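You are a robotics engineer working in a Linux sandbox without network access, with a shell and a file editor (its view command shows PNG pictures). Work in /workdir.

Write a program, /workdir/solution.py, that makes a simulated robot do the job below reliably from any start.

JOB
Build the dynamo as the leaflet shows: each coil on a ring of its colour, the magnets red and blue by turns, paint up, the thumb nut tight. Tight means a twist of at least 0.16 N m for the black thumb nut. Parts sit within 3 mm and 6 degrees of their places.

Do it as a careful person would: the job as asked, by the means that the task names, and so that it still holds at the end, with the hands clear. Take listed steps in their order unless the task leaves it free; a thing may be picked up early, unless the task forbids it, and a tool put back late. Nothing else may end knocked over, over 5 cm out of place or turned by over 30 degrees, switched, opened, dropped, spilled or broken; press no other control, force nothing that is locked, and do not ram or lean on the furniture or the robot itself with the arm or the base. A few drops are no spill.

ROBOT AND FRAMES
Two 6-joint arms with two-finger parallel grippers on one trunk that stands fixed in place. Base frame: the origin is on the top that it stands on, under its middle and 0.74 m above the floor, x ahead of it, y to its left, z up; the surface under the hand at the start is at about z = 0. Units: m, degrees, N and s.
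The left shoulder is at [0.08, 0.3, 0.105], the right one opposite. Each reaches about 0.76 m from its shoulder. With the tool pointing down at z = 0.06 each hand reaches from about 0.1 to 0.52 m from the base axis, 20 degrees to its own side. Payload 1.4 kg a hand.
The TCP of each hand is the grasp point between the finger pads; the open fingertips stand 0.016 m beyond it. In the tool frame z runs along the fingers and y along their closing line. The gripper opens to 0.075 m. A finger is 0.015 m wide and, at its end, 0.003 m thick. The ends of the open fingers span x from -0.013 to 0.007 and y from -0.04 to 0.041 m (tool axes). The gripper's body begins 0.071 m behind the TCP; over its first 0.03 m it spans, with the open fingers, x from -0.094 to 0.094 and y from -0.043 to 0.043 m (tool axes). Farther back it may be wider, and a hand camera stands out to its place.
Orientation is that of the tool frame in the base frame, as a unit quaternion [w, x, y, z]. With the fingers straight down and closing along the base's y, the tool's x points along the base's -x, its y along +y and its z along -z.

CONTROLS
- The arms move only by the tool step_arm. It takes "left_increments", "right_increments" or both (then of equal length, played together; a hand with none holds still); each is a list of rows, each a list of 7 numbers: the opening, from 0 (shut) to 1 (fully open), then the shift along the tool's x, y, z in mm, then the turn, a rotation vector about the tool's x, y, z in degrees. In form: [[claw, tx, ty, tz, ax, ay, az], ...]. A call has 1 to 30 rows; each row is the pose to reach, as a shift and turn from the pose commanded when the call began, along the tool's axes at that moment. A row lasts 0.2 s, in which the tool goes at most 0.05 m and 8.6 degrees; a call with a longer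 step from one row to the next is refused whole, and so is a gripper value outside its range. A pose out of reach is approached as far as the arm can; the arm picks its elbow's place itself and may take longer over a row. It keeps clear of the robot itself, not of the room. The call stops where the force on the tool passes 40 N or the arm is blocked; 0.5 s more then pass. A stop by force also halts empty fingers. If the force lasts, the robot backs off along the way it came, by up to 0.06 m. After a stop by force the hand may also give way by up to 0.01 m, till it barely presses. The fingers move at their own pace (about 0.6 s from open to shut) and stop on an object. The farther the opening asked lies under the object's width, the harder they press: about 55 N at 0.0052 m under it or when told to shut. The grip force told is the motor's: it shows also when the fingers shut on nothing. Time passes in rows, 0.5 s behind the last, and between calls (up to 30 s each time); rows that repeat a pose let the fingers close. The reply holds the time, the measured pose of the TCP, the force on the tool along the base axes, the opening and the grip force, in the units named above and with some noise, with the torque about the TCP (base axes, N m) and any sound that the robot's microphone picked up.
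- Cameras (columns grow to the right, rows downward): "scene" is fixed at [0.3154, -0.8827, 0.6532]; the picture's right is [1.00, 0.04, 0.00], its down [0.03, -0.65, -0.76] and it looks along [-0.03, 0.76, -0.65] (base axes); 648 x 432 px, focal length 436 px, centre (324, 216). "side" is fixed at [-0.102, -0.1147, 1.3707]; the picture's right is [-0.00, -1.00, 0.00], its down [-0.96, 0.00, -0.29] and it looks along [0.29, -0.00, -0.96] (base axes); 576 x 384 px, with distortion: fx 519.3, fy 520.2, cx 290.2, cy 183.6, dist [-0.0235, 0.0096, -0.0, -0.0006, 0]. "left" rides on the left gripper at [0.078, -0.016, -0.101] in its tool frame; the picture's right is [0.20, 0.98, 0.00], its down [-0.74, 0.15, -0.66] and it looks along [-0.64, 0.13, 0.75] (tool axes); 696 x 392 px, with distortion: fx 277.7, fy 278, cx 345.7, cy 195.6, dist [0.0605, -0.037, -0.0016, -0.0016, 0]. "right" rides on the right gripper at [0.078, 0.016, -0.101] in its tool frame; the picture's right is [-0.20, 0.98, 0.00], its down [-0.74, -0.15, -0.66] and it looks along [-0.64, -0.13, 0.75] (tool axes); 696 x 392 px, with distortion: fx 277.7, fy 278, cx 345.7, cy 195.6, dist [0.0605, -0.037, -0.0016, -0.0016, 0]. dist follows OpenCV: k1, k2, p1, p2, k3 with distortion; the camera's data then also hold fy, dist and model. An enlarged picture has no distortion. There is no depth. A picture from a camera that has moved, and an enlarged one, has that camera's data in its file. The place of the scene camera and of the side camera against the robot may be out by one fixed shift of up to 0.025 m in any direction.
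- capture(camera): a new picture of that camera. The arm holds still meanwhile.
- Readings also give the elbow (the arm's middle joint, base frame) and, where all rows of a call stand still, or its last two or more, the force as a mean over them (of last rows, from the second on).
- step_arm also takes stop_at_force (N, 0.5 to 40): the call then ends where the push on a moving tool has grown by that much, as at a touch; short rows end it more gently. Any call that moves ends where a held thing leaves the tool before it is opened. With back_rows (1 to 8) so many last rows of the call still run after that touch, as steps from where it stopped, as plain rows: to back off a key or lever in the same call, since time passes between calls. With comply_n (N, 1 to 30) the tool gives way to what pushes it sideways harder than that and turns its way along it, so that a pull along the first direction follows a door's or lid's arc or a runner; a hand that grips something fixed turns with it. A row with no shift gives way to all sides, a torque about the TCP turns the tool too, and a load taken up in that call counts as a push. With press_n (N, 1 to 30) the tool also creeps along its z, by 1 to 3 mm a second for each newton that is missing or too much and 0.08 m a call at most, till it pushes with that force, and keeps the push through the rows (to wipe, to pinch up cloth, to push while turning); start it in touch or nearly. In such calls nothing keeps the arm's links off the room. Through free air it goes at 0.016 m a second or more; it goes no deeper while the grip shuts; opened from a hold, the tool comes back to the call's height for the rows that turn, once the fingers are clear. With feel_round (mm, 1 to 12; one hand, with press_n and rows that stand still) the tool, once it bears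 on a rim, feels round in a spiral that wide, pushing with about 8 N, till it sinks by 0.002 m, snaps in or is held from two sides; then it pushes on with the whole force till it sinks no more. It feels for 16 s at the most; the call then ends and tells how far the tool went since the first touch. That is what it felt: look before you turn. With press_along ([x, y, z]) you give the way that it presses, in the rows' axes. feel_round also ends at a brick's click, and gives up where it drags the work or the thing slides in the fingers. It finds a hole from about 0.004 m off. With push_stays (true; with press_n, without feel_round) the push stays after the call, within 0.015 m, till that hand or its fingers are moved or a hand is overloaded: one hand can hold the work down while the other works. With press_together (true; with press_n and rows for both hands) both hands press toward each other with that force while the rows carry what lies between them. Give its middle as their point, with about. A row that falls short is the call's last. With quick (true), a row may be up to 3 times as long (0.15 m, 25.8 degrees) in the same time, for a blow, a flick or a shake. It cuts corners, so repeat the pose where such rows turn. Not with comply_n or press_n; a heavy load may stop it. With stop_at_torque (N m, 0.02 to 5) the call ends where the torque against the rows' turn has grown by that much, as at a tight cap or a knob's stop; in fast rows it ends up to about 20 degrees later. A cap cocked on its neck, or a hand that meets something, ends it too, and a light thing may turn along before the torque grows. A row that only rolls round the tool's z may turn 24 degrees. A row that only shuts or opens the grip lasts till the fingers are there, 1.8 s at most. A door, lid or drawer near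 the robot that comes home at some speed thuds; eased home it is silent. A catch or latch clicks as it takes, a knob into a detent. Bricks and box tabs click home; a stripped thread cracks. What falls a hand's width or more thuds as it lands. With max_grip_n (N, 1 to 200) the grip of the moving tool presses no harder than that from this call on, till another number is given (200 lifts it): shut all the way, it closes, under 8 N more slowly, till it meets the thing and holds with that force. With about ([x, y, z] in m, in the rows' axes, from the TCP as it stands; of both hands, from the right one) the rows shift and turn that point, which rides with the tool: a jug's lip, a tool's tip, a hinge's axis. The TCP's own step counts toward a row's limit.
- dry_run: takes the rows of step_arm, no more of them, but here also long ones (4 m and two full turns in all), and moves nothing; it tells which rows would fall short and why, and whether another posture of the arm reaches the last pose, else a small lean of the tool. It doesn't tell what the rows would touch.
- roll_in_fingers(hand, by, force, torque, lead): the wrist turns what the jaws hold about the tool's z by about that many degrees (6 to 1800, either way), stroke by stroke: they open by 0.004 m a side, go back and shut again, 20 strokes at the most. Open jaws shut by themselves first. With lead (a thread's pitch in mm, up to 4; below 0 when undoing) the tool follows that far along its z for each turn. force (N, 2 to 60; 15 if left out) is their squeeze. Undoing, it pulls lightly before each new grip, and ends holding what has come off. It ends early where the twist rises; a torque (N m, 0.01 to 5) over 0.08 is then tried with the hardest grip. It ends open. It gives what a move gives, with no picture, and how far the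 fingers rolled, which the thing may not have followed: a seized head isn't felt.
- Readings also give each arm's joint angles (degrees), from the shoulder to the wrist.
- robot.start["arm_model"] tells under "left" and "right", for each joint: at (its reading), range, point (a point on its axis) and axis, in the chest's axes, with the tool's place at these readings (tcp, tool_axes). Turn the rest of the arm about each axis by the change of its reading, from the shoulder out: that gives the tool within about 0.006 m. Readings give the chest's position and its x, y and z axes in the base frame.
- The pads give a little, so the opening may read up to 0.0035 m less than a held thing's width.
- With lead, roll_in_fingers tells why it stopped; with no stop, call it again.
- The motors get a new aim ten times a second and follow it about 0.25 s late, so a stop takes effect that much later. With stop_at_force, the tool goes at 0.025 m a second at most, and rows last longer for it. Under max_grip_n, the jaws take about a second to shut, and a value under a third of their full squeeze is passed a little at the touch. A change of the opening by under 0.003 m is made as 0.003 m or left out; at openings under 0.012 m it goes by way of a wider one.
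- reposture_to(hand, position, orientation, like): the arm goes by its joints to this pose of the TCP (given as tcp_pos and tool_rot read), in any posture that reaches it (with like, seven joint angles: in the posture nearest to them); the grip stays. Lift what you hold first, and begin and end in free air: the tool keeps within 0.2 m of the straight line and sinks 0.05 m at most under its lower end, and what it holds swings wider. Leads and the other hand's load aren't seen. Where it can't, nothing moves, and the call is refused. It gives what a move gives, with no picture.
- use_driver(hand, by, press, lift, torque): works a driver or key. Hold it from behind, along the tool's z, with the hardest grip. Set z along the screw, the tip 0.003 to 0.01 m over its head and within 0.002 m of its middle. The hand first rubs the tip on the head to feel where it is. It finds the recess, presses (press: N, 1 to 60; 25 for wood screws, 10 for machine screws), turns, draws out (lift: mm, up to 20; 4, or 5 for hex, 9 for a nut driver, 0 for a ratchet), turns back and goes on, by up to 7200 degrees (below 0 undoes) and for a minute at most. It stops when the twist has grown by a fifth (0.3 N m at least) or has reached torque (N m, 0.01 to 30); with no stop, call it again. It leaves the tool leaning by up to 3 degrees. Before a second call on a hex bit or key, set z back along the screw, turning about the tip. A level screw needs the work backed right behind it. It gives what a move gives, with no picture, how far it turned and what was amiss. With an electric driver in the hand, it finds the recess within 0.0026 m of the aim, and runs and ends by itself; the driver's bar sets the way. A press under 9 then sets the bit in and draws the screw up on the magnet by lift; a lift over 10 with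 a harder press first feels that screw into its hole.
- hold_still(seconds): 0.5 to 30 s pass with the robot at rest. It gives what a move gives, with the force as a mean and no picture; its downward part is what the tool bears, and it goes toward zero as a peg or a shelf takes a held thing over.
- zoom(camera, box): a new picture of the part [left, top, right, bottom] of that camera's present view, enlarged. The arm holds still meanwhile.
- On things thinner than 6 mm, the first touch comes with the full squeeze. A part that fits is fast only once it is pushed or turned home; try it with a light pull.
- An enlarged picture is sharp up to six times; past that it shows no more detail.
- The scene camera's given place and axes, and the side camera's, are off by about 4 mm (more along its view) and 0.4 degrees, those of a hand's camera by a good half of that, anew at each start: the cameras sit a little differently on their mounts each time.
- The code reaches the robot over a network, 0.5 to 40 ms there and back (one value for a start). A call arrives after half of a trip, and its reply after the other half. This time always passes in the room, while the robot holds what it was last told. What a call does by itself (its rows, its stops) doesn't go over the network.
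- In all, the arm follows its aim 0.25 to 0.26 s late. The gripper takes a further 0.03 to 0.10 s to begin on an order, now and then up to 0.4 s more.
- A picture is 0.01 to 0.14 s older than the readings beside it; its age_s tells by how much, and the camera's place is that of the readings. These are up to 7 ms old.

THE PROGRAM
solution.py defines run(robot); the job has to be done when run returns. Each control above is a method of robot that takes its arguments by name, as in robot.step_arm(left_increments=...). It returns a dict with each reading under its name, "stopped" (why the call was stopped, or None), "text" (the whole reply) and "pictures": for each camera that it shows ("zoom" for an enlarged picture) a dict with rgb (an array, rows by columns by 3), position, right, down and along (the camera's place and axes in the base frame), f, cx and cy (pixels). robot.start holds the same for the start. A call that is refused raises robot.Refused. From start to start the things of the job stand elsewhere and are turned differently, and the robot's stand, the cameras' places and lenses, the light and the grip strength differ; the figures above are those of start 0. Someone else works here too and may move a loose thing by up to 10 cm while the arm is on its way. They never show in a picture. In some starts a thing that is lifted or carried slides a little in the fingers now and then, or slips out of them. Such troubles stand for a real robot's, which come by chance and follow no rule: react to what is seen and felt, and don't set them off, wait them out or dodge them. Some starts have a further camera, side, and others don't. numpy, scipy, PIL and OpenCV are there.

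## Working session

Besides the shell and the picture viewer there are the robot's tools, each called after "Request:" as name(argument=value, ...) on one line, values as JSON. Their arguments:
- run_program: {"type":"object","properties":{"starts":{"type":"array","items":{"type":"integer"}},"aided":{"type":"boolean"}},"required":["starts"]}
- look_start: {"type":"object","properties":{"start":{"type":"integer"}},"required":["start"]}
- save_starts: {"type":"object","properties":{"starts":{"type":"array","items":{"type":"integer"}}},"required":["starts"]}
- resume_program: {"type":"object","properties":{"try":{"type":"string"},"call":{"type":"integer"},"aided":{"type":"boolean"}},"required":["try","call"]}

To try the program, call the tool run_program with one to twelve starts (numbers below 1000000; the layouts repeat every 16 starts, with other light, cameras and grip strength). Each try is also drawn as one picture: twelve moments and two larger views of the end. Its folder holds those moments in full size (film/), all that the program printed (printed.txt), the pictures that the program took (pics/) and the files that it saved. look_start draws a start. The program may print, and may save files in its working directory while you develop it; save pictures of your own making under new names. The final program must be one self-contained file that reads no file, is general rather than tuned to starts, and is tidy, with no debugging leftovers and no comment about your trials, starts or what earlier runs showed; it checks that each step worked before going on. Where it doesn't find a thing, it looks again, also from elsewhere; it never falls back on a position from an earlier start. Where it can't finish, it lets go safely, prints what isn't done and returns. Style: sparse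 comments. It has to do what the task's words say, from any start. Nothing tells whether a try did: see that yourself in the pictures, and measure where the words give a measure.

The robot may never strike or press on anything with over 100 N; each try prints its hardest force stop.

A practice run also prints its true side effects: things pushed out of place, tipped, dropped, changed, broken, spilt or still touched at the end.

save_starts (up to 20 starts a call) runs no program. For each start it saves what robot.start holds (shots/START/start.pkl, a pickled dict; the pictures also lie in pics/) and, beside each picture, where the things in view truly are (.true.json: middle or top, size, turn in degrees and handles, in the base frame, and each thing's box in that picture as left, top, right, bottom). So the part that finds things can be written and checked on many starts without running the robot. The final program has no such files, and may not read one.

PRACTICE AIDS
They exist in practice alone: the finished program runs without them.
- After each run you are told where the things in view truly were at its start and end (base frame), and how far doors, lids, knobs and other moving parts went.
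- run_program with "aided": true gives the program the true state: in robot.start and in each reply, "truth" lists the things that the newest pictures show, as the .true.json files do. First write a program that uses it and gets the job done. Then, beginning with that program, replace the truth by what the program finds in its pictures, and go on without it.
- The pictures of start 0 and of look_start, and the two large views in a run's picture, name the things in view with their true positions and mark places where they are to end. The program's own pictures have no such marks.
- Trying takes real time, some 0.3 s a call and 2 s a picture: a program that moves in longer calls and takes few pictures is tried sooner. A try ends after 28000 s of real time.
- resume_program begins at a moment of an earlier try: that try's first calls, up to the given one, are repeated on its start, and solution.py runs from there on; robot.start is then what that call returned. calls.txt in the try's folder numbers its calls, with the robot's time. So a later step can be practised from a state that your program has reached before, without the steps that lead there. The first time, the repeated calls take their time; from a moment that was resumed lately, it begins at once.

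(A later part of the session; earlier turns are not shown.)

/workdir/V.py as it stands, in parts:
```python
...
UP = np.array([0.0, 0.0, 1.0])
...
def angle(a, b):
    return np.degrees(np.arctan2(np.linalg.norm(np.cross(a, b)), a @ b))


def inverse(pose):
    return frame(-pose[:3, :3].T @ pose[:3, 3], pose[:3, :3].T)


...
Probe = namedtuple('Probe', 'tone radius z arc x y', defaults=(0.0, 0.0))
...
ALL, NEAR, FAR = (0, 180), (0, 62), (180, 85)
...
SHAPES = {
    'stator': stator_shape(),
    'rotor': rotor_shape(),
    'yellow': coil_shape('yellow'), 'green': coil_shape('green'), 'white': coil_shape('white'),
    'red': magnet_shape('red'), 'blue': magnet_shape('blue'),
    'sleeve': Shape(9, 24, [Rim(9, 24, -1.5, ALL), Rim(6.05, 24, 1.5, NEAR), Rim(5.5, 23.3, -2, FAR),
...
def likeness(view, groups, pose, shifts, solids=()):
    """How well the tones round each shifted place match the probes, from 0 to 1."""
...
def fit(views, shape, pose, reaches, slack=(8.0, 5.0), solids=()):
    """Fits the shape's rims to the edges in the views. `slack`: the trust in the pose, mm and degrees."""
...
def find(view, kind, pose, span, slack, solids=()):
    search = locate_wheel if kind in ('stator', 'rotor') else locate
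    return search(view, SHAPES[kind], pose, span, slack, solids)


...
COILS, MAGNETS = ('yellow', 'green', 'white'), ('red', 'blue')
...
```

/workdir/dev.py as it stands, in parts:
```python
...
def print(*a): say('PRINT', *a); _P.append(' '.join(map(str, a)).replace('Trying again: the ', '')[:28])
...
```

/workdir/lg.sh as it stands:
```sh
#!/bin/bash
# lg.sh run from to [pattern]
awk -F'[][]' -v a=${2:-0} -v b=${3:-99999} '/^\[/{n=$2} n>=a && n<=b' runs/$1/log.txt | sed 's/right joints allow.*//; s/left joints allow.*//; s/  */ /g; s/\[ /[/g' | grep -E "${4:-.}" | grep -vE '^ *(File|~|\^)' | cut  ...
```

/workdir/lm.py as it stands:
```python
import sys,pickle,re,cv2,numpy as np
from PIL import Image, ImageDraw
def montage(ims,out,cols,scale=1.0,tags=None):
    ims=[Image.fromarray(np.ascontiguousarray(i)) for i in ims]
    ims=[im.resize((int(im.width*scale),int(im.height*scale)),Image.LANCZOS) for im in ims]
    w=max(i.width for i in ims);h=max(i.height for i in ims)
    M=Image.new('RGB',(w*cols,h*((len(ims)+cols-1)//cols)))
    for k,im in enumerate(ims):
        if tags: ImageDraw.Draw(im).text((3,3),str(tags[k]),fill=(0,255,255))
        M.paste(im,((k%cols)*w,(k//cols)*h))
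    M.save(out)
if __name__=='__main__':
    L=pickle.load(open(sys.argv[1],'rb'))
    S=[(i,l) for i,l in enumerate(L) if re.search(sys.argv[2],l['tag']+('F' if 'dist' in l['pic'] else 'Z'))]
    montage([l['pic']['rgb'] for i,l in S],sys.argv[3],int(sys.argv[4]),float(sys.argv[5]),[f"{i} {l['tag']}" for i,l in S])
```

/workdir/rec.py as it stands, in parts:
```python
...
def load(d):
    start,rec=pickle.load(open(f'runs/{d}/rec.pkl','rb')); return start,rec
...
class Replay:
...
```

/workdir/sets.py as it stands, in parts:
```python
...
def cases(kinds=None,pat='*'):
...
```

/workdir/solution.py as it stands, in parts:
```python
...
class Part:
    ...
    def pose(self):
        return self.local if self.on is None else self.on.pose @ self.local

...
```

View /workdir/v/a.png

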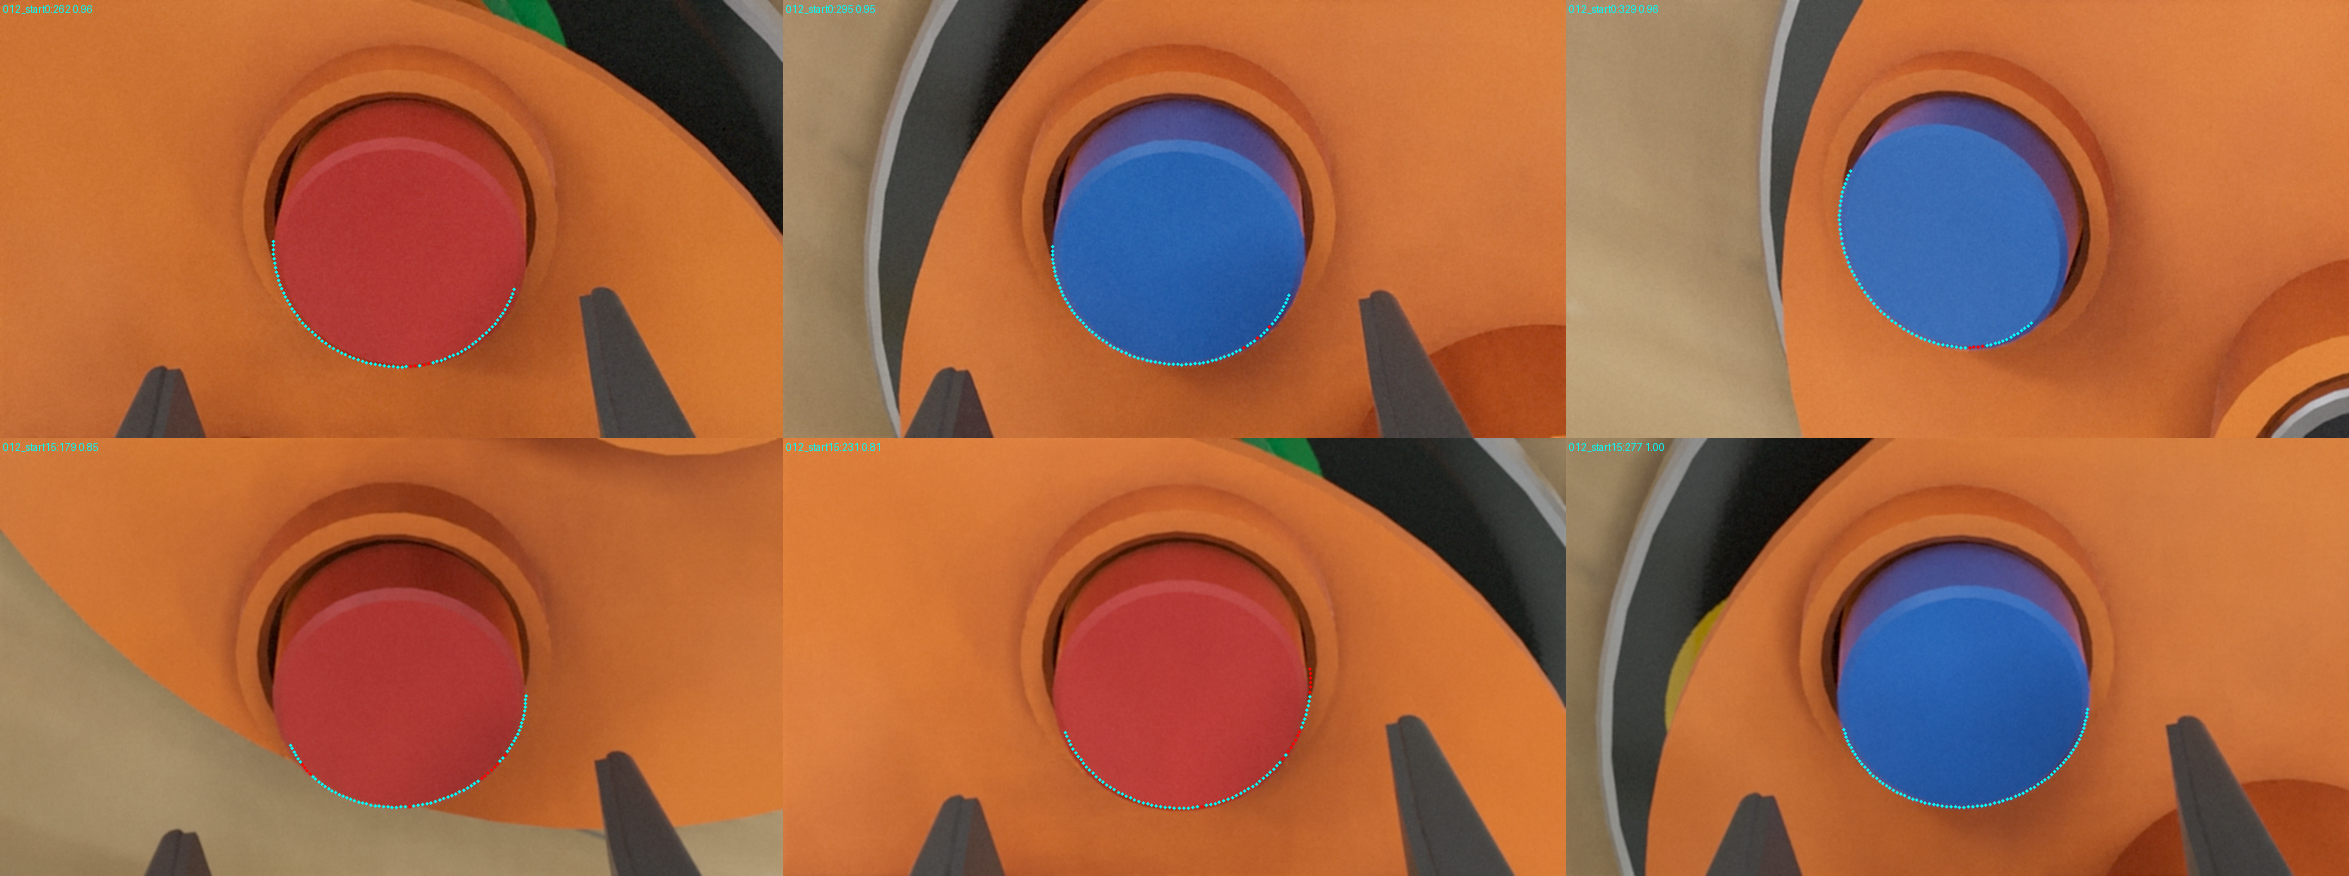

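```bash
cd /workdir && export OMP_NUM_THREADS=1 && cat rec.py replay.py | head -60; cat > t9.py <<'E'
# collects see_in_seat cases
import rec,sys,pickle,numpy as np,V
for run in sys.argv[1:]:
    G={'__name__':'sol'}; exec(compile(open(f'runs/{run}/solution.py').read(),'solution.py','exec'),G)
    R=rec.Replay(run); out={}; f0=G['find']; G['print']=lambda *a:None
    def hook(v,kind,pose,span,slack,solids=()):
        fr=sys._getframe(1)
        if fr.f_code.co_name=='see_in_seat' and R.i not in out:
            out[R.i]=dict(tag=f'{run}:{R.i}',run=run,call=R.i,kind=kind,pose=v.pose.copy(),focal=v.focal,centre=v.centre,lens=v.lens,wood=v.wood,blind=np.packbits(v.blind>0),fit=fr.f_locals['target'],solids=[tuple(s) for s in solids])
        return f0(v,kind,pose,span,slack,solids)
    G['find']=hook
    try: G['run'](R)
    except rec.Done as e: pass
    pickle.dump(list(out.values()),open(f'sets/seat/{run}.pkl','wb')); print(run,len(out),R.i,len(R.rec))
E
mkdir -p sets/seat; (python3 t9.py 012_start0 012_start6 012_start7 010_start0 010_start3 & python3 t9.py 012_start10 012_start12 012_start15 010_start10 010_start11; wait) 2>&1 | grep start
```

```text
import pickle,cv2,sys,numpy as np
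from lm import montage
def load(d):
    start,rec=pickle.load(open(f'runs/{d}/rec.pkl','rb')); return start,rec
def pic(r):
    p=dict(list(r['pictures'].values())[0]); p['rgb']=cv2.imdecode(p['rgb'],1); return p
class Done(BaseException): pass
class Replay:
    replay=True
    class Refused(Exception): pass
    def __init__(s,d,upto=None): s.start,s.rec=load(d); s.i=0; s.upto=upto
    def __getattr__(s,name):
        def call(**kw):
            if s.i>=len(s.rec) or s.i==s.upto: raise Done('end')
            n,k,r=s.rec[s.i]
            if n!=name: raise Done(f'diverged at {s.i+1}: {name} vs {n}')
            s.i+=1
            if isinstance(r,str): raise s.Refused(r)
            r=dict(r); r['pictures']={c:{**p,'rgb':cv2.imdecode(p['rgb'],1)} for c,p in r.get('pictures',{}).items()}
            return r
        return call
if __name__=='__main__':
    # rec.py out cols scale run:1,2,3 run:capture ...
    ims=[];tags=[]
    for a in sys.argv[4:]:
        d,sel=a.split(':'); st,rec=load(d)
        if sel in('capture','zoom'): idx=[i+1 for i,x in enumerate(rec) if x[0]==sel]
        else:
            idx=[]
            for t in sel.split(','):
                if '-' in t: lo,hi=map(int,t.split('-')); idx+=[i for i in range(lo,min(hi,len(rec))+1) if rec[i-1][0] in('capture','zoom')]
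                else: idx.append(int(t))
        for i in idx: ims.append((255*(pic(rec[i-1][2])['rgb']/255)**.8).astype(np.uint8)); tags.append(f'{d} {i}')
    montage(ims,sys.argv[1],int(sys.argv[2]),float(sys.argv[3]),tags)
import sys,rec,numpy as np,cv2
def play(d,upto=None,keep=False,src='solution.py'):
    G={'__name__':'sol'}; exec(compile(open(src).read(),'solution.py','exec'),G); G['_KEEP']=keep
    R=rec.Replay(d,upto); jobs=[]; init=G['Job'].__init__
    def i2(s,r): init(s,r); jobs.append(s)
    G['Job'].__init__=i2
    class N(list):
        def __getitem__(s,i): return R.i
    G['_N']=N()
    try: G['run'](R)
    except rec.Done as e: print('replay:',e)
    return G,jobs[0]
if __name__=='__main__':
    G,j=play(sys.argv[1]); print('\n'.join(G['_LOG']))
012_start10 4 148 148
012_start12 8 228 228
012_start15 14 333 333
010_start10 10 293 293
010_start11 7 277 277
012_start0 19 446 446
012_start6 4 133 133
012_start7 10 267 267
010_start0 9 266 266
010_start3 8 276 276
```

```bash
cd /workdir && export OMP_NUM_THREADS=1 && cat > t10.py <<'E'
from V import *; import sets,sys
np.set_printoptions(precision=1,suppress=True,linewidth=200)
for c in sets.cases(None,'seat/*'):
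    v=c['view']; k=c['kind']; sh=SHAPES[k]; T=c['fit']
    if k in COILS and c['call']>60: continue
    out=[]
    for sl in ((.3,.15),(4,5)):
        f=find(v,k,T,3,sl,c['solids']) if sl[0]>1 else fit([v],sh,T,(1.5,1,.6,.5),sl,c['solids'])
        d=inverse(T)@f.pose; out.append(f'{d[:3,3]} t{angle(d[:3,2],UP):.1f} q{f.quality:.2f}')
    print(c['tag'],k,*out,sep='  ')
E
python3 t10.py
```

```text
010_start0:50  green  [ 0.   0.2 -0.3] t0.0 q0.24  [0.6 0.  0.4] t0.2 q0.99
010_start0:205  sleeve  [-0.2  0.8  0.3] t0.1 q0.99  [-0.3  1.   0.6] t0.1 q0.98
010_start0:226  bearing  [ 0.3  0.1 -0.5] t0.1 q1.00  [ 0.4  0.1 -0.6] t0.1 q1.00
010_start10:55  green  [0.5 0.6 0.4] t0.1 q0.98  [0.5 0.6 0.4] t0.1 q0.97
010_start10:200  sleeve  [-0.1  0.5  0.4] t0.1 q0.99  [-0.2  0.6  0.7] t0.1 q0.99
010_start10:218  bearing  [ 0.3  0.1 -0.5] t0.1 q1.00  [ 0.3  0.1 -0.7] t0.2 q1.00
010_start10:239  rotor  [ 0.1 -0.  -0.1] t0.1 q0.24  [ 2.1 -5.2 -6.5] t1.2 q0.34
010_start10:260  rotor  [-0.2 -0.2  0. ] t0.1 q0.25  [-2.9  3.6  0.8] t0.7 q0.33
010_start10:280  rotor  [-0.  -0.3  0.3] t0.1 q0.25  [-0.  -6.3 -0.1] t0.8 q0.32
010_start11:48  green  [ 0.2 -0.1 -0. ] t0.1 q0.99  [ 0.2 -0.1 -0. ] t0.2 q0.99
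010_start11:221  sleeve  [0.  0.5 0.5] t0.0 q0.97  [-0.1  0.7  0.7] t0.0 q0.97
010_start11:239  bearing  [ 0.1 -0.1 -0.5] t0.1 q1.00  [ 0.2 -0.2 -0.6] t0.1 q1.00
010_start3:46  green  [0.4 0.3 0.5] t0.1 q0.97  [0.3 0.3 0.5] t0.2 q0.97
010_start3:208  sleeve  [-0.1  0.8  0.6] t0.1 q0.99  [-0.2  1.   0.9] t0.1 q0.98
010_start3:238  bearing  [ 0.   0.2 -0.5] t0.1 q1.00  [ 0.   0.3 -0.6] t0.3 q1.00
012_start0:48  green  [0.4 0.1 0.4] t0.1 q0.98  [0.4 0.2 0.4] t0.2 q0.98
012_start0:87  sleeve  [0.2 0.7 0.5] t0.1 q0.97  [0.1 0.8 0.7] t0.1 q0.97
012_start0:107  bearing  [ 0.1  0.2 -0.6] t0.1 q1.00  [ 0.3  0.2 -0.9] t0.1 q1.00
012_start0:129  rotor  [-0.3 -0.6  0. ] t0.3 q0.48  [-0.9 -1.1  1.2] t0.1 q0.95
012_start0:160  bearing  [0.7 0.4 1.1] t0.1 q0.53  [1.4 0.9 2.5] t7.4 q1.00
012_start0:170  bearing  [ 0.6  0.2 -1.2] t0.2 q1.00  [ 0.9  0.4 -1.7] t0.0 q1.00
012_start0:188  red  [-0.3 -0.2 -0.6] t0.2 q0.64  [ 2.8  0.7 -5.6] t2.5 q0.96
012_start0:214  blue  [-0.1 -0.2 -0.4] t0.1 q1.00  [ 2.5  2.9 -5.2] t2.6 q0.94
012_start0:239  blue  [ 0.3  0.2 -0.3] t0.2 q1.00  [ 0.3  0.4 -0.5] t0.2 q1.00
012_start0:262  red  [-0.2  0.2 -0.7] t0.2 q0.62  [ 1.9  0.7 -2.8] t5.7 q0.94
012_start0:272  red  [-0.2  0.3  0.1] t0.1 q0.84  [ 2.5  0.7 -3.3] t3.0 q0.93
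012_start0:295  blue  [-0.6 -0.1 -0.5] t0.1 q0.97  [ 1.2  1.8 -4.5] t3.5 q0.92
012_start0:305  blue  [-0.4 -0.1 -0.2] t0.1 q0.86  [ 1.2  1.8 -3.6] t3.3 q0.94
012_start0:315  blue  [-0.4 -0.1 -0.1] t0.1 q0.84  [ 1.4  1.9 -3.8] t3.4 q0.97
012_start0:329  blue  [-0.6 -0.7 -0.4] t0.0 q1.00  [ 2.6 -0.4 -5.9] t4.3 q0.94
012_start0:339  blue  [-0.5 -0.1 -0.1] t0.0 q0.96  [ 1.8  1.6 -4. ] t3.7 q0.94
012_start0:349  blue  [-0.5  0.  -0.1] t0.1 q0.99  [ 1.3  1.5 -3.5] t3.6 q0.92
012_start0:445  nut  [-0.3 -0.7 -0.2] t0.0 q0.89  [-1.7 -3.5  3.5] t4.0 q0.89
012_start10:51  green  [-0.   0.1 -0.4] t0.1 q0.27  [ 1.6 -0.1  0.4] t0.1 q0.98
012_start10:99  sleeve  [-0.1  0.4  0.3] t0.1 q0.97  [-0.2  0.5  0.4] t0.1 q0.97
012_start10:120  bearing  [ 0.3  0.1 -0.5] t0.0 q1.00  [ 0.4 -0.  -0.8] t0.1 q1.00
012_start12:48  green  [0.6 0.3 0.3] t0.2 q0.97  [0.6 0.3 0.3] t0.2 q0.97
012_start12:88  sleeve  [-0.   0.4  0.6] t0.1 q0.98  [-0.4  1.   1.2] t0.3 q0.98
012_start12:113  bearing  [ 0.1  0.4 -0.7] t0.1 q1.00  [ 0.1  0.4 -0.9] t0.2 q1.00
012_start12:134  rotor  [ 0.1 -0.3  1.2] t0.1 q0.58  [ 0.1 -0.2  1.2] t0.1 q0.95
012_start12:152  bearing  [ 0.5 -0.3 -1.3] t0.2 q1.00  [ 0.7 -0.2 -1.8] t0.1 q1.00
012_start12:172  red  [-0.4  0.2 -0.5] t0.2 q0.60  [ 4.8  2.  -8.5] t0.5 q0.92
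012_start12:178  red  [-0.3  0.2 -0.5] t0.2 q0.81  [ 4.   1.9 -5.7] t3.3 q0.96
012_start15:53  green  [0.4 0.  0.5] t0.1 q0.98  [ 0.4 -0.   0.5] t0.2 q0.98
012_start15:99  sleeve  [-0.1  0.1  0.7] t0.1 q0.93  [-0.3  0.1  1. ] t0.1 q0.93
012_start15:118  bearing  [ 0.2 -0.1 -0.6] t0.1 q1.00  [ 0.2 -0.1 -0.7] t0.4 q1.00
012_start15:141  rotor  [-0.2 -0.7  0.6] t0.3 q0.49  [-0.6 -1.2  1.4] t0.2 q0.90
012_start15:160  bearing  [ 0.6 -0.2 -1.3] t0.3 q1.00  [ 0.8 -0.4 -1.8] t0.2 q1.00
012_start15:179  red  [-0.2  0.5 -0.1] t0.1 q0.81  [ 2.4  0.8 -4.2] t6.5 q0.87
012_start15:189  red  [-0.1  0.5 -0.5] t0.3 q0.74  [ 0.8  0.6 -1.6] t1.2 q0.89
012_start15:207  blue  [ 0.7  0.  -0.3] t0.2 q0.98  [ 0.7 -0.1 -0.2] t0.8 q0.90
012_start15:231  red  [-0.   0.1 -0.1] t0.0 q0.56  [ 1.  -0.1  0.6] t10.1 q0.77
012_start15:241  red  [-0.1  0.1  0.1] t0.1 q0.95  [-0.   0.1  0. ] t0.3 q0.94
012_start15:277  blue  [-0.4  0.2  0. ] t0.1 q1.00  [ 0.1  0.6 -1.7] t4.2 q1.00
012_start15:287  blue  [-0.4  0.2  0.2] t0.1 q0.98  [-0.5  0.   0.5] t0.4 q0.99
012_start15:332  nut  [-0.1 -0.1  0.3] t0.0 q0.56  [ 0.3 -1.5  0.3] t0.4 q0.91
012_start6:48  green  [0.2 0.  0.1] t0.1 q0.32  [ 1.5 -0.5  1.6] t0.2 q0.96
012_start6:87  sleeve  [0.2 0.1 0.6] t0.1 q0.89  [0.  0.2 1. ] t0.2 q0.86
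012_start6:105  bearing  [ 0.5 -0.1 -0.7] t0.1 q0.99  [ 0.6 -0.2 -0.9] t0.4 q0.99
012_start7:50  green  [0.4 0.3 0.4] t0.2 q0.98  [0.3 0.3 0.4] t0.2 q0.98
012_start7:97  sleeve  [0.1 0.4 0.6] t0.1 q0.95  [0.1 0.5 0.8] t0.0 q0.94
012_start7:117  bearing  [ 0.2  0.3 -1.1] t0.2 q1.00  [ 0.3  0.3 -1.4] t0.4 q1.00
012_start7:139  rotor  [ 0.1 -0.2 -0.4] t0.1 q0.13  [ 1.3 -7.1 -1.7] t0.6 q0.19
012_start7:157  rotor  [-0.1  0.1  0. ] t0.1 q0.14  [ 6.3 -4.7 -5.9] t1.4 q0.20
012_start7:179  rotor  [-0.1 -0.6  0.2] t0.4 q0.37  [-0.8 -1.5  1.8] t0.1 q0.94
012_start7:201  bearing  [0.1 0.2 0.1] t0.1 q0.29  [ 1.  -0.5  3.3] t6.7 q1.00
012_start7:211  bearing  [ 0.2 -0.4 -1.2] t0.2 q1.00  [ 0.2 -0.6 -1.5] t0.2 q1.00
012_start7:235  red  [-0.  -0.1 -0. ] t0.0 q0.10  [-10.5  -5.4  10. ] t13.5 q0.77
```

```bash
cd /workdir && export OMP_NUM_THREADS=1 && cat > t10.py <<'E'
from V import *; import sets,sys
np.set_printoptions(precision=1,suppress=True,linewidth=200)
for c in sets.cases(MAGNETS,'seat/*'):
    v=c['view']; k=c['kind']; T=c['fit']
    probes=[[Probe(k,11,16,ALL)],[Probe('-'+k,14,15,FAR)]]
    H=np.arange(-4,10,.5); s=likeness(v,probes,T,H[:,None]*UP)
    print(c['tag'],k,f'{H[s>s.max()-.1].mean():.1f} {s.max():.2f}',''.join(str(min(int(x*10),9)) for x in s))
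E
python3 t10.py
```

```text
012_start0:188 red -1.5 1.00 5599999998666555555555543333
012_start0:214 blue -1.0 1.00 2448999997655555555444444444
012_start0:239 blue -0.5 1.00 1245799999665555555433333333
012_start0:262 red -1.2 1.00 7899999999776666555555544443
012_start0:272 red -0.8 1.00 4457999999776665555544444433
012_start0:295 blue -2.2 1.00 9999999976666555555554433333
012_start0:305 blue -1.5 1.00 5799999997666555555554443333
012_start0:315 blue -1.5 1.00 5799999997666555555554433333
012_start0:329 blue -2.5 1.00 9999999886666666655544444444
012_start0:339 blue -1.5 1.00 5799999997666555555555443333
012_start0:349 blue -1.5 1.00 4799999997666555555554443333
012_start12:172 red -1.2 1.00 4789999998766665555554444333
012_start12:178 red -1.2 1.00 2447999987666555555443333333
012_start15:179 red -0.5 1.00 4447999999976666655554444443
012_start15:189 red -0.5 1.00 2445899999876666555444444433
012_start15:207 blue -1.0 1.00 3458999998666665544444444333
012_start15:231 red -1.0 1.00 4499999999987666555555555544
012_start15:241 red -1.0 1.00 2459999999866665555555544333
012_start15:277 blue -1.0 1.00 4579999999776665555555444433
012_start15:287 blue -0.8 1.00 4477999999876666555554444333
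012_start7:235 red 2.8 0.00 0000000000000000000000000000
```

```bash
cd /workdir && W=420 ./lg.sh 012_start0 405 446 "NUT|roll_| roll " | cut -c1-420; W=420 ./lg.sh 012_start15 295 333 "NUT|roll_| roll "; ls runs/012_start0; tail -5 runs/012_start0/calls.txt | cut -c1-200
```

```text
[425] NUT lowered [0.4 -0.62 7.78]
[426] NUT seen [0.28 -0.72 7.62] [36.76 309.92 90.68 0.07 0.02 0. ]
[426] NUT mode 0
[427] roll r 1 [0 0 0 0 0 0 0] {'by': 450, 'force': 20, 'torque': 0.3, 'lead': 1.5} -> [304.6 -107.7 89.2] F [2.5 1. 0.5] w 48.0 t 537.0 fingers rolled: 450.0 | strokes: 4
[427] NUT rolled [0.86 1.16 4.73] [36.57 310.61 87.75 -88.19 0.02 0.01]
[428] NUT at [0.27 0.16 5.82] tilt [-0.31 0.41] yaw -12.6 0.94
[430] roll r 1 [0 0 0 0 0 0 0] {'by': 450, 'force': 20, 'torque': 0.3, 'lead': 1.5} -> [304.6 -107.3 88.7] F [0.4 -0.2 0.6] w 48.0 t 580.4 fingers rolled: 450.0 | strokes: 4
[430] NUT rolled [1.01 -1.14 5. ] [36.69 310.16 88.05 3.64 -0. 0. ]
[431] NUT at [0.45 -1.43 4.96] tilt [-0.66 0.46] yaw 79.2 0.91
[433] roll r 1 [0 0 0 0 0 0 0] {'by': 450, 'force': 20, 'torque': 0.3, 'lead': 1.5} -> [303.7 -107.3 87.8] F [-1.4 -0.8 -2.1] w 48.0 t 613.4 fingers rolled: 450.0 | strokes: 4
[433] NUT rolled [0.4 0.88 3.22] [36.71 310.07 86.3 -85.85 -0.01 0.01]
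[434] NUT at [-0.8 1.23 2.98] tilt [0.06 1.49] yaw -10.3 0.9
[436] roll r 1 [0 0 0 0 0 0 0] {'by': 450, 'force': 20, 'torque': 0.3, 'lead': 1.5} -> [302.5 -107.9 84.9] F [-1.9 -0.5 -0.3] w 48.0 t 655.8 fingers rolled: 450.0 | strokes: 4
[436] NUT rolled [-1.04 -0.48 0.79] [36.76 308.74 83.85 -59.93 -0.01 0.01]
[437] NUT at [-3.82 1.64 5.32] tilt [0.92 4. ] yaw 15.8 0.91
[439] roll r 1 [0 0 0 0 0 0 0] {'by': 450, 'force': 20, 'torque': 0.3, 'lead': 1.5} -> [304.5 -107.8 84.9] F [0. 1.8 2.1] w 48.0 t 682.6 the twist at the wrist rose to the torque asked for fingers rolled: 115.0 | strokes: 3 | stopped: the twist at the wrist rose to the torque asked for
[439] NUT rolled [1.87 -2.47 1.68] [36.56 309.53 84.72 34.62 -0.01 0.01]
[440] NUT at [0.22 -4.46 3.98] tilt [-3.06 1.28] yaw 110.1 0.84
[304] NUT lowered [1.14 0.36 7.38]
[305] NUT seen [0.68 -0.26 7.62] [50.67 377.44 90.39 -0.21 0.02 -0.01]
[305] NUT mode 1
[306] NUT turned [0.99 -0.55 6.71]
[307] NUT seen [1.13 -0.53 7.01]
[308] roll r 1 [0 0 0 0 0 0 0] {'by': 450, 'force': 20, 'torque': 0.3, 'lead': 1.5} -> [304.4 -6.9 91.5] F [1. 0.6 1.6] w 74.7 t 434.6 fingers rolled: 322.0 | strokes: 6
[308] NUT rolled [4.06 -1.16 6.13] [50.24 380.08 88.64 -96.29 0.02 -0. ]
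[309] NUT at [2.05 -0.45 5.21] tilt [-0.52 -0.01] yaw 5.5 0.97
[311] roll r 1 [0 0 0 0 0 0 0] {'by': 450, 'force': 20, 'torque': 0.3, 'lead': 1.5} -> [303.4 -6.5 94.5] F [-1.5 -1.1 0.4] w 72.2 t 501.5 fingers rolled: 260.0 | strokes: 6
[311] NUT rolled [2.79 -1.2 9.3 ] [50.39 379.34 91.8 -104.12 0.02 -0. ]
[312] NUT at [1.5 -0.49 4.52] tilt [-0.63 0.33] yaw -2.2 0.97
[314] roll r 1 [0 0 0 0 0 0 0] {'by': 450, 'force': 20, 'torque': 0.3, 'lead': 1.5} -> [302.6 -4.8 93. ] F [1.2 1.6 0.4] w 71.0 t 567.2 fingers rolled: 254.0 | strokes: 5
[314] NUT rolled [1.63 0.18 7.99] [50.65 379.88 90.49 -102.4 0.02 0. ]
[315] NUT at [0.92 -0.15 4.46] tilt [-0.09 0.57] yaw -0.3 0.93
[317] roll r 1 [0 0 0 0 0 0 0] {'by': 450, 'force': 20, 'torque': 0.3, 'lead': 1.5} -> [302.2 -6.4 91.7] F [1.5 1.9 -0.1] w 75.0 t 647.8 fingers rolled: 360.0 | strokes: 6
[317] NUT rolled [1.11 -1.81 6.72] [50.54 378.15 89.21 -99.93 0.02 0.01]
[318] NUT at [-0.78 1.19 4.64] tilt [0.92 1.79] yaw 2.1 0.91
[320] roll r 1 [0 0 0 0 0 0 0] {'by': 450, 'force': 20, 'torque': 0.3, 'lead': 1.5} -> [302.1 -5.6 92.7] F [0.9 2.5 1.7] w 31.0 t 677.5 the arm has no room for the strokes fingers rolled: 26.0 | strokes: 3 | stopped: the arm has no room for the strokes
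[320] NUT rolled [1.32 -1.54 7.6 ] [50.54 378.57 90.08 -106.7 0.02 0.01]
[321] NUT at [-0.47 1.72 6. ] tilt [0.4 3.15] yaw -4.7 0.83
[323] roll r 1 [0 0 0 0 0 0 0] {'by': 450, 'force': 20, 'torque': 0.3, 'lead': 1.5} -> [302.8 -6.3 95.2] F [-2.3 -2.8 0.4] w 30.7 t 725.6 the arm has no room for the strokes fingers rolled: 125.0 | strokes: 5 | stopped: the arm has no room for the strokes
[323] NUT rolled [1.98 -2.34 10.25] [50.41 378.42 92.72 -105.26 0.01 0.02]
[324] NUT at [-0.07 1.37 4.8 ] tilt [1.27 1.69] yaw -3.4 0.81
[326] roll r 1 [0 0 0 0 0 0 0] {'by': 450, 'force': 20, 'torque': 0.3, 'lead': 1.5} -> [302.3 -5.7 95.3] F [-1.3 0.1 -0.2] w 71.0 t 789.5 fingers rolled: 235.0 | strokes: 5
[326] NUT rolled [1.46 -1.49 10.51] [50.54 378.57 93. -103.59 0.02 0.01]
[327] NUT at [0.88 -0.4 2.11] tilt [0.01 1.39] yaw -1.6 0.9
calls.txt
film
film.png
log.txt
pics
printed.txt
rec.pkl
solution.py
442 684.3 s step_arm
443 685.6 s step_arm
444 685.6 s zoom
445 685.9 s zoom
446 686.1 s capture
```

```bash
cd /workdir && W=200 ./lg.sh 012_start7 118 160 "." | grep -v "<< plan" | cut -c1-200 | head -60; echo ......;  W=200 ./lg.sh 012_start7 218 267 "look_in_hand|!!|>>|left the|thud" 
```

```text
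[118] step r 2 [1. 1.03 0.47 -26.3 -0.38 -0.17 0.33] -> [257.7 -67.9 109.6] F [1.1 -0.6 -1.6] w 74.9 t 146.3 
[119] step r 7 [1. -0.52 -0.67 0.84 -0.33 -0.27 0.18] -> [259.8 -68.5 111. ] F [2.1 1.7 1.4] w 74.9 t 148.2 
[120] << sight stator [262.75 -50.96 -0.38] tilt [0.17 0.03] yaw 1.5 q 0.99 n 400 moved 0.35
[121] step r 7 [1. 0.26 1.4 2.62 -0.05 0.16 -0.21] -> [257.6 -67.8 107.7] F [0.9 1.1 0.8] w 74.9 t 150.4 
[122] << sight stator [262.73 -50.84 0.1 ] tilt [0.11 0.07] yaw 1.5 q 0.99 n 396 moved 0.28
[122] >> pick right rotor@[344.4 -279.8 0. ] 0 0.00
[123] step r 9 [0.73 129.41 -190.24 53.89 -2.28 -0.79 46.68] -> [326.9 -286.3 55.8] F [2.3 0.3 -1.3] w 55.0 t 152.9 
[124] << close_look right rotor@[344.8 -274.6 -1.5] fit([344.45 -274.66 -2. ] tilt [-0.87 0.79] yaw -42.9 q 0.95 n 676)
[125] step r 4 [0.73 -3.58 3.24 25.66 -0.12 -0.22 -0.53] {'stop_at_force': 22} -> [329.3 -282.8 30.8] F [1.7 -1. 0.5] w 55.0 t 154.8 
[126] step r 1 [0.73 0.29 0.24 2.11 0. 0. 0. ] -> [328.6 -282.9 28.3] F [1. -0.4 0.8] w 55.0 t 155.6 
[127] step r 1 [0. 0. 0. 0. 0. 0. 0.] {'max_grip_n': 30.0} -> [329. -282.2 27.8] F [-2.6 -0.4 -0.6] w 41.8 t 156.9 
[128] << look_in_hand right fit([345.75 -274.38 -1.72] tilt [-1.08 0.67] yaw -42.9 q 0.95 n 582) local [-0.61 -0.14 27.03] [-0.88 1.11]
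[129] step r 10 [0. 51.2 221.33 -77.54 0.87 0.5 -46.5 ] -> [257.9 -68.5 110.9] F [-1.5 -2.7 -2.6] w 41.8 t 159.7 
[130] !! look_in_hand Trouble the rotor has shifted in the fingers fit([263.19 -50.1 81.61] tilt [0.66 -0.34] yaw 6.3 q 0.52 n 603)
[130] PRINT Trying again: the rotor has shifted in the fingers.
[130] >> free_hand
[131] step r 1 [0. 0. 0. 0. 0. 0. 0.] -> [257.9 -68.6 111. ] F [-1.6 -1.9 -2. ] w 41.8 t 161.2 
[132] step r 2 [0. 0.25 0.56 -14.99 0. -0. 0. ] -> [258. -68.6 126.8] F [-2.3 -3.3 -2.6] w 41.8 t 162.1 
[132] >> set_down right [315. -255. 0.] [314.83 -255.03 27.11] tilt [-31.07 176.4 ] yaw -170.0
[133] step r 9 [0. 130.19 -152.73 81.19 -1.07 -0.93 41.15] -> [297.6 -265.4 44.3] F [-0.2 0.2 -0.4] w 41.8 t 164.5 
[134] << look_in_hand right fit([314.08 -256.69 15.54] tilt [-0.28 0.13] yaw -37.7 q 0.93 n 581) local [-0.59 -0.15 27.04] [-0.93 1.07]
[135] step r 6 [0. -1.74 0.71 17.42 -0.24 -0.17 -0.48] {'stop_at_force': 14.0} -> [298. -264.3 28.2] F [0.1 -0.4 3.3] w 41.8 t 166.5 
[136] step r 1 [0.69 0. 0. 0. 0. 0. 0. ] -> [297.6 -263.8 26.9] F [-1. -0.2 0.4] w 51.6 t 167.2 
[137] step r 4 [0.69 1.11 1.02 -31.73 0. 0. 0. ] -> [297.9 -264.4 57.1] F [-0.4 -0.2 -0.7] w 51.6 t 168.5 
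[138] step r 8 [1. 12.25 193.65 -74.13 2.47 1.54 -40.6 ] -> [247.8 -79.2 139.3] F [-1.5 -1.2 -2.3] w 74.6 t 170.7 
[139] << see_in_seat right rotor seat(stator,[0. 0. 36.]) fit([264.23 -58.03 34.23] tilt [-0.25 -0.19] yaw -42.6 q 0.20 n 732)
[140] step r 2 [1. -16.39 -2.39 30.65 0.4 0.71 0.3 ] -> [257.6 -68. 109.6] F [-0.5 1. 1.5] w 74.6 t 172.3 
[141] step r 7 [1. -0.5 -0.52 1.54 0.2 -0.16 -0.07] -> [258.6 -68.6 108.2] F [1.4 0.1 0.4] w 74.6 t 174.2 
[142] << sight stator [263.04 -51.06 0.17] tilt [0.01 -0.07] yaw 1.5 q 0.99 n 399 moved 0.68
[143] step r 7 [1. -0.2 0.2 -0.08 -0.03 -0.34 0.01] -> [258.7 -68.8 107.4] F [1.6 1. 1.1] w 74.6 t 176.3 
[144] << sight stator [262.78 -50.78 0.14] tilt [0.06 -0.02] yaw 1.5 q 0.99 n 397 moved 0.28
[144] >> pick right rotor@[314.6 -255.5 0. ] 0 0.00
[145] step r 8 [0.73 128.71 -151.15 55.64 -2.16 -0.81 40.89] -> [299.2 -264.1 55.8] F [1.7 0.6 -0.2] w 54.7 t 178.8 
[146] << close_look right rotor@[314.1 -255.8 -0.8] fit([313.84 -255.79 -1.09] tilt [-0.83 0.65] yaw -37.2 q 0.96 n 666)
[147] step r 4 [0.73 -0.39 -0.74 25.44 -0.19 -0.02 -0.67] {'stop_at_force': 22} -> [298.9 -264.5 31.8] F [-0.3 0.8 1.4] w 54.7 t 180.7 
[148] step r 1 [0.73 0.26 -0.09 2.65 -0. -0. -0. ] -> [297.8 -264.9 29.5] F [0.3 0.1 0.4] w 54.7 t 181.4 
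[149] step r 1 [0.73 -0.53 0.06 0.92 0. 0. 0. ] -> [298.6 -264.1 28.2] F [-1.5 -0.2 1.1] w 54.7 t 182.1 
[150] step r 1 [0. 0. 0. 0. 0. 0. 0.] {'max_grip_n': 30.0} -> [298.8 -263.9 27.8] F [0.8 0.7 3.5] w 41.5 t 183.5 
[151] << look_in_hand right fit([314.7 -254.93 -1.07] tilt [-0.91 0.63] yaw -37.3 q 0.93 n 579) local [-0.09 -0.08 26.76] [-1.12 0.9 ]
[152] step r 9 [0. 2.04 200.69 -80.09 0.71 0.23 -40.67] -> [299.9 -180.9 81.1] F [0.1 0.6 -0.8] w 0.0 t 186.3 stopped in row 5 (right hand): the held thing left the tool; the commanded pose is now the
[152] PRINT Trying again: the rotor slipped out of the fingers.
[152] >> free_hand
[153] step r 1 [0. 0. 0. 0. 0. 0. 0.] -> [299.9 -180.9 81.1] F [0. 0.5 -0.3] w 0.0 t 187.0 
[154] step r 1 [0.16 0. 0. 0. 0. 0. 0. ] -> [299.9 -180.9 81.1] F [0.4 -0.5 0.2] w 12.0 t 188.0 
[155] step r 3 [0.16 0.53 0.59 -20.84 0. 0. -0. ] -> [300.4 -180.9 101.2] F [0.6 -0.2 -1.7] w 12.0 t 189.1 
[156] step r 11 [1. -14.22 106.24 -32.92 1.17 1.97 -65.71] -> [260.4 -82.4 137. ] F [-2.4 -2.6 -0.9] w 74.4 t 191.8 
[157] << see_in_seat right rotor seat(stator,[0. 0. 36.]) fit([269.14 -55.52 29.92] tilt [-1.04 -0.9 ] yaw 15.9 q 0.20 n 740)
[157] >> search rotor
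[158] step r 11 [1. 106.73 -16.85 1.68 -1.02 -0.59 65.44] -> [288.6 -186.2 137.5] F [1.8 1.4 0.4] w 74.4 t 195.1 
[159] << search = True
[160] step r 6 [1. -36.07 116.28 29.14 0.92 0.24 -22. ] -> [258.8 -70.2 108.5] F [-2.8 -2.7 -0.7] w 74.4 t 199.6 
......
[228] << look_in_hand right fit([152.2 -185.98 1.87] tilt [-0.61 -0.09] yaw -0.2 q 0.90 n 115) local [-0.96 -0.06 24.62] [0.13 0.58]
[229] step r 10 [0. -209.92 21.73 -68.68 -0.63 -0.21 -13.96] -> [255.3 -158.6 79.9] F [-0.5 -1.4 -0.8] w 0.0 t 269.7 stopped in row 6 (right hand): the held thing left the tool; the commanded pose is 
[229] >> free_hand
[253] >> pick right red@[76.9 -152. 0. ] 0 0.00
[263] << look_in_hand right fit([72.85 -150.5 8.58] tilt [10.91 -4.93] yaw -0.2 q 0.87 n 112) local [1.75 1.4 18.32] [12.3 -0.56]
[265] << look_in_hand right fit([318.2 -50.41 56.31] tilt [3.18 -8.4 ] yaw -20.4 q 0.94 n 105) local [1.55 0.87 17.93] [14.16 3.11]
```

```bash
cd /workdir && W=220 ./lg.sh 012_start7 229 267 "." | grep -v "<< plan" | cut -c1-200 | tail -42; python3 rec.py v/a.png 3 0.7 012_start7:235,255,258,263,265
```

```text
[229] step r 10 [0. -209.92 21.73 -68.68 -0.63 -0.21 -13.96] -> [255.3 -158.6 79.9] F [-0.5 -1.4 -0.8] w 0.0 t 269.7 stopped in row 6 (right hand): the held thing left the tool; the commanded pose is 
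[229] PRINT Trying again: the red slipped out of the fingers.
[229] >> free_hand
[230] step r 1 [0. 0. 0. 0. 0. 0. 0.] -> [255.3 -158.6 79.9] F [-1.6 -1.4 -0.2] w 0.0 t 270.4 
[231] step r 1 [0.16 0. 0. 0. 0. 0. 0. ] -> [255.3 -158.6 79.9] F [-0.2 -1. 0.7] w 12.0 t 271.5 
[232] step r 3 [0.16 1.11 0.21 -22.44 -0. -0. -0. ] -> [255.6 -158.3 101.1] F [-0.5 -0.8 -1.1] w 12.0 t 272.7 
[233] step r 6 [1. -25.79 74.87 -37.55 0.92 0.19 -27.93] -> [248.8 -79.1 139.3] F [-1.1 -3.1 -2.2] w 74.9 t 274.4 
[234] << sight rotor [262.72 -52.7 36.58] tilt [-0.16 0. ] yaw -0.5 q 0.93 n 709 moved 0.93
[235] << see_in_seat right red seat(rotor,[55. 0. 4.]) fit([306.56 -58.7 51.23] tilt [-12.74 4.47] yaw -0.9 q 0.78 n 65)
[253] >> pick right red@[76.9 -152. 0. ] 0 0.00
[258] step r 11 [0.51 171.83 78.72 103.44 1.67 0.67 -13.2 ] -> [78.8 -170.9 46. ] F [1.9 -0.7 0. ] w 37.0 t 278.3 
[259] << close_look right red@[75.2 -148.2 2.4] fit([75.5 -147.01 3.44] tilt [0.31 0.14] yaw 0.0 q 0.99 n 107)
[260] step r 3 [0.51 -6.08 5.37 14.59 -0.08 -0.44 0.72] {'stop_at_force': 22} -> [76. -164.1 31.9] F [-0.3 0.1 1.3] w 37.0 t 279.8 
[261] step r 1 [0.51 -0.21 0.05 2.1 0. 0. 0. ] -> [75.4 -164.8 29.6] F [1.1 -0.5 1.3] w 37.0 t 280.5 
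[262] step r 1 [0. 0. 0. 0. 0. 0. 0.] {'max_grip_n': 30.0} -> [75.6 -165.1 29.2] F [-0.2 -2.8 0.5] w 24.0 t 282.0 
[263] << look_in_hand right fit([72.85 -150.5 8.58] tilt [10.91 -4.93] yaw -0.2 q 0.87 n 112) local [1.75 1.4 18.32] [12.3 -0.56]
[264] step r 12 [0. -188.65 -179.27 -62.05 -2.78 5.62 19.47] -> [317. -64.8 80.3] F [-3.2 -3.3 -0.7] w 24.0 t 285.2 
[265] << look_in_hand right fit([318.2 -50.41 56.31] tilt [3.18 -8.4 ] yaw -20.4 q 0.94 n 105) local [1.55 0.87 17.93] [14.16 3.11]
[266] << sight rotor [261.37 -53.39 35.64] tilt [-0.3 0.02] yaw -0.6 q 0.98 n 422 moved 1.27 held [57.18 4.33 21.48] tilt [3.8 -8.59] 
[266] REFUSED step_arm row 1 steps farther than a row can; nothing moved
[266] Traceback (most recent call last):
 try: _run(robot if getattr(robot, 'replay', 0) is True else _Rec(robot))
 Job(robot).build()
 mount(kind, Seat(rotor, pocket + UP * DISC_TOP, POCKET_TOP))
 try: return self.mount(kind, seat)
 try: r = f(self, *a, **k)
 self.insert(arm, seat, tool)
 if not any(self.push_in(arm, seat, self.line_up(arm, seat), attempt > 0) for attempt in range(3)):
 if not any(self.push_in(arm, seat, self.line_up(arm, seat), attempt > 0) for attempt in range(3)):
 arm.creep(carrying(part, arm.tool, goal if tilt > 0.8 else frame(goal[:3, 3], part.pose[:3, :3])))
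 self.send(self.rows([frame(back * share) @ goal for share in (0.6, 1, 0.8, 0.55, 0.3, 0.13, 0)]))
 return self.note(self.robot.step_arm(**{self.name + '_increments': rows}, **options))
 try: r = f(**kw)
Refused: row 1 steps farther than a row can; nothing movedTraceback (most recent call last):
  File "/workdir/rec.py", line 33, in <module>
    for i in idx: ims.append((255*(pic(rec[i-1][2])['rgb']/255)**.8).astype(np.uint8)); tags.append(f'{d} {i}')
                                   ~~~^^^^^^^^^^^^^
  File "/workdir/rec.py", line 6, in pic
    p=dict(list(r['pictures'].values())[0]); p['rgb']=cv2.imdecode(p['rgb'],1); return p
           ~~~~~~~~~~~~~~~~~~~~~~~~~~~~^^^
IndexError: list index out of range
```

```bash
cd /workdir && python3 rec.py v/a.png 3 0.7 012_start7:234-265; python3 -c "
import json,glob
for f in glob.glob('shots/7/pics/*side*.true.json')+glob.glob('shots/7/pics/*scene*.true.json'):
    d=json.load(open(f)); print(str(d)[:1500]); break"
```

```text
{'time_s': 0.0, 'things': [{'name': 'yellow coil', 'centre': [0.206, 0.108, 0.009], 'size': [0.036, 0.036, 0.018], 'yaw': -78.0, 'tilt': 0, 'foot_top_z': [0.0, 0.018], 'box': [258, 220, 274, 237]}, {'name': 'green coil', 'centre': [0.147, 0.115, 0.009], 'size': [0.036, 0.036, 0.018], 'yaw': -177.0, 'tilt': 0, 'foot_top_z': [0.0, 0.018], 'box': [275, 239, 291, 256]}, {'name': 'white coil', 'centre': [0.358, 0.076, 0.009], 'size': [0.036, 0.036, 0.018], 'yaw': -93.0, 'tilt': 0, 'foot_top_z': [0.0, 0.018], 'box': [220, 170, 236, 187]}, {'name': 'yellow coil', 'centre': [0.242, 0.248, 0.009], 'size': [0.036, 0.036, 0.018], 'yaw': -100.0, 'tilt': 0, 'foot_top_z': [0.0, 0.018], 'box': [204, 256, 221, 273]}, {'name': 'green coil', 'centre': [0.203, 0.344, 0.009], 'size': [0.036, 0.036, 0.018], 'yaw': 82.0, 'tilt':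 0, 'foot_top_z': [0.0, 0.018]}, {'name': 'white coil', 'centre': [0.36, 0.195, 0.009], 'size': [0.036, 0.036, 0.018], 'yaw': -66.0, 'tilt': 0, 'foot_top_z': [0.0, 0.018], 'box': [184, 206, 201, 222]}, {'name': 'brass shaft sleeve', 'centre': [0.421, 0.009, 0.012], 'size': [0.018, 0.018, 0.024], 'yaw': -79.0, 'tilt': 0, 'foot_top_z': [0.0, 0.024], 'box': [224, 138, 232, 148]}, {'name': 'rotor bearing', 'centre': [0.41, -0.07, 0.005], 'size': [0.03, 0.03, 0.009], 'yaw': 77.0, 'tilt': 0, 'foot_top_z': [0.0, 0.009], 'box': [247, 119, 259, 131]}, {'name': 'magnet rotor', 'centre': [0.331, -0.282, 0.013], 'size': [0.15, 0.15, 0.026], 'yaw': 1.0, 'tilt': 0, 'foot_top_z': [0.0, 0.
```

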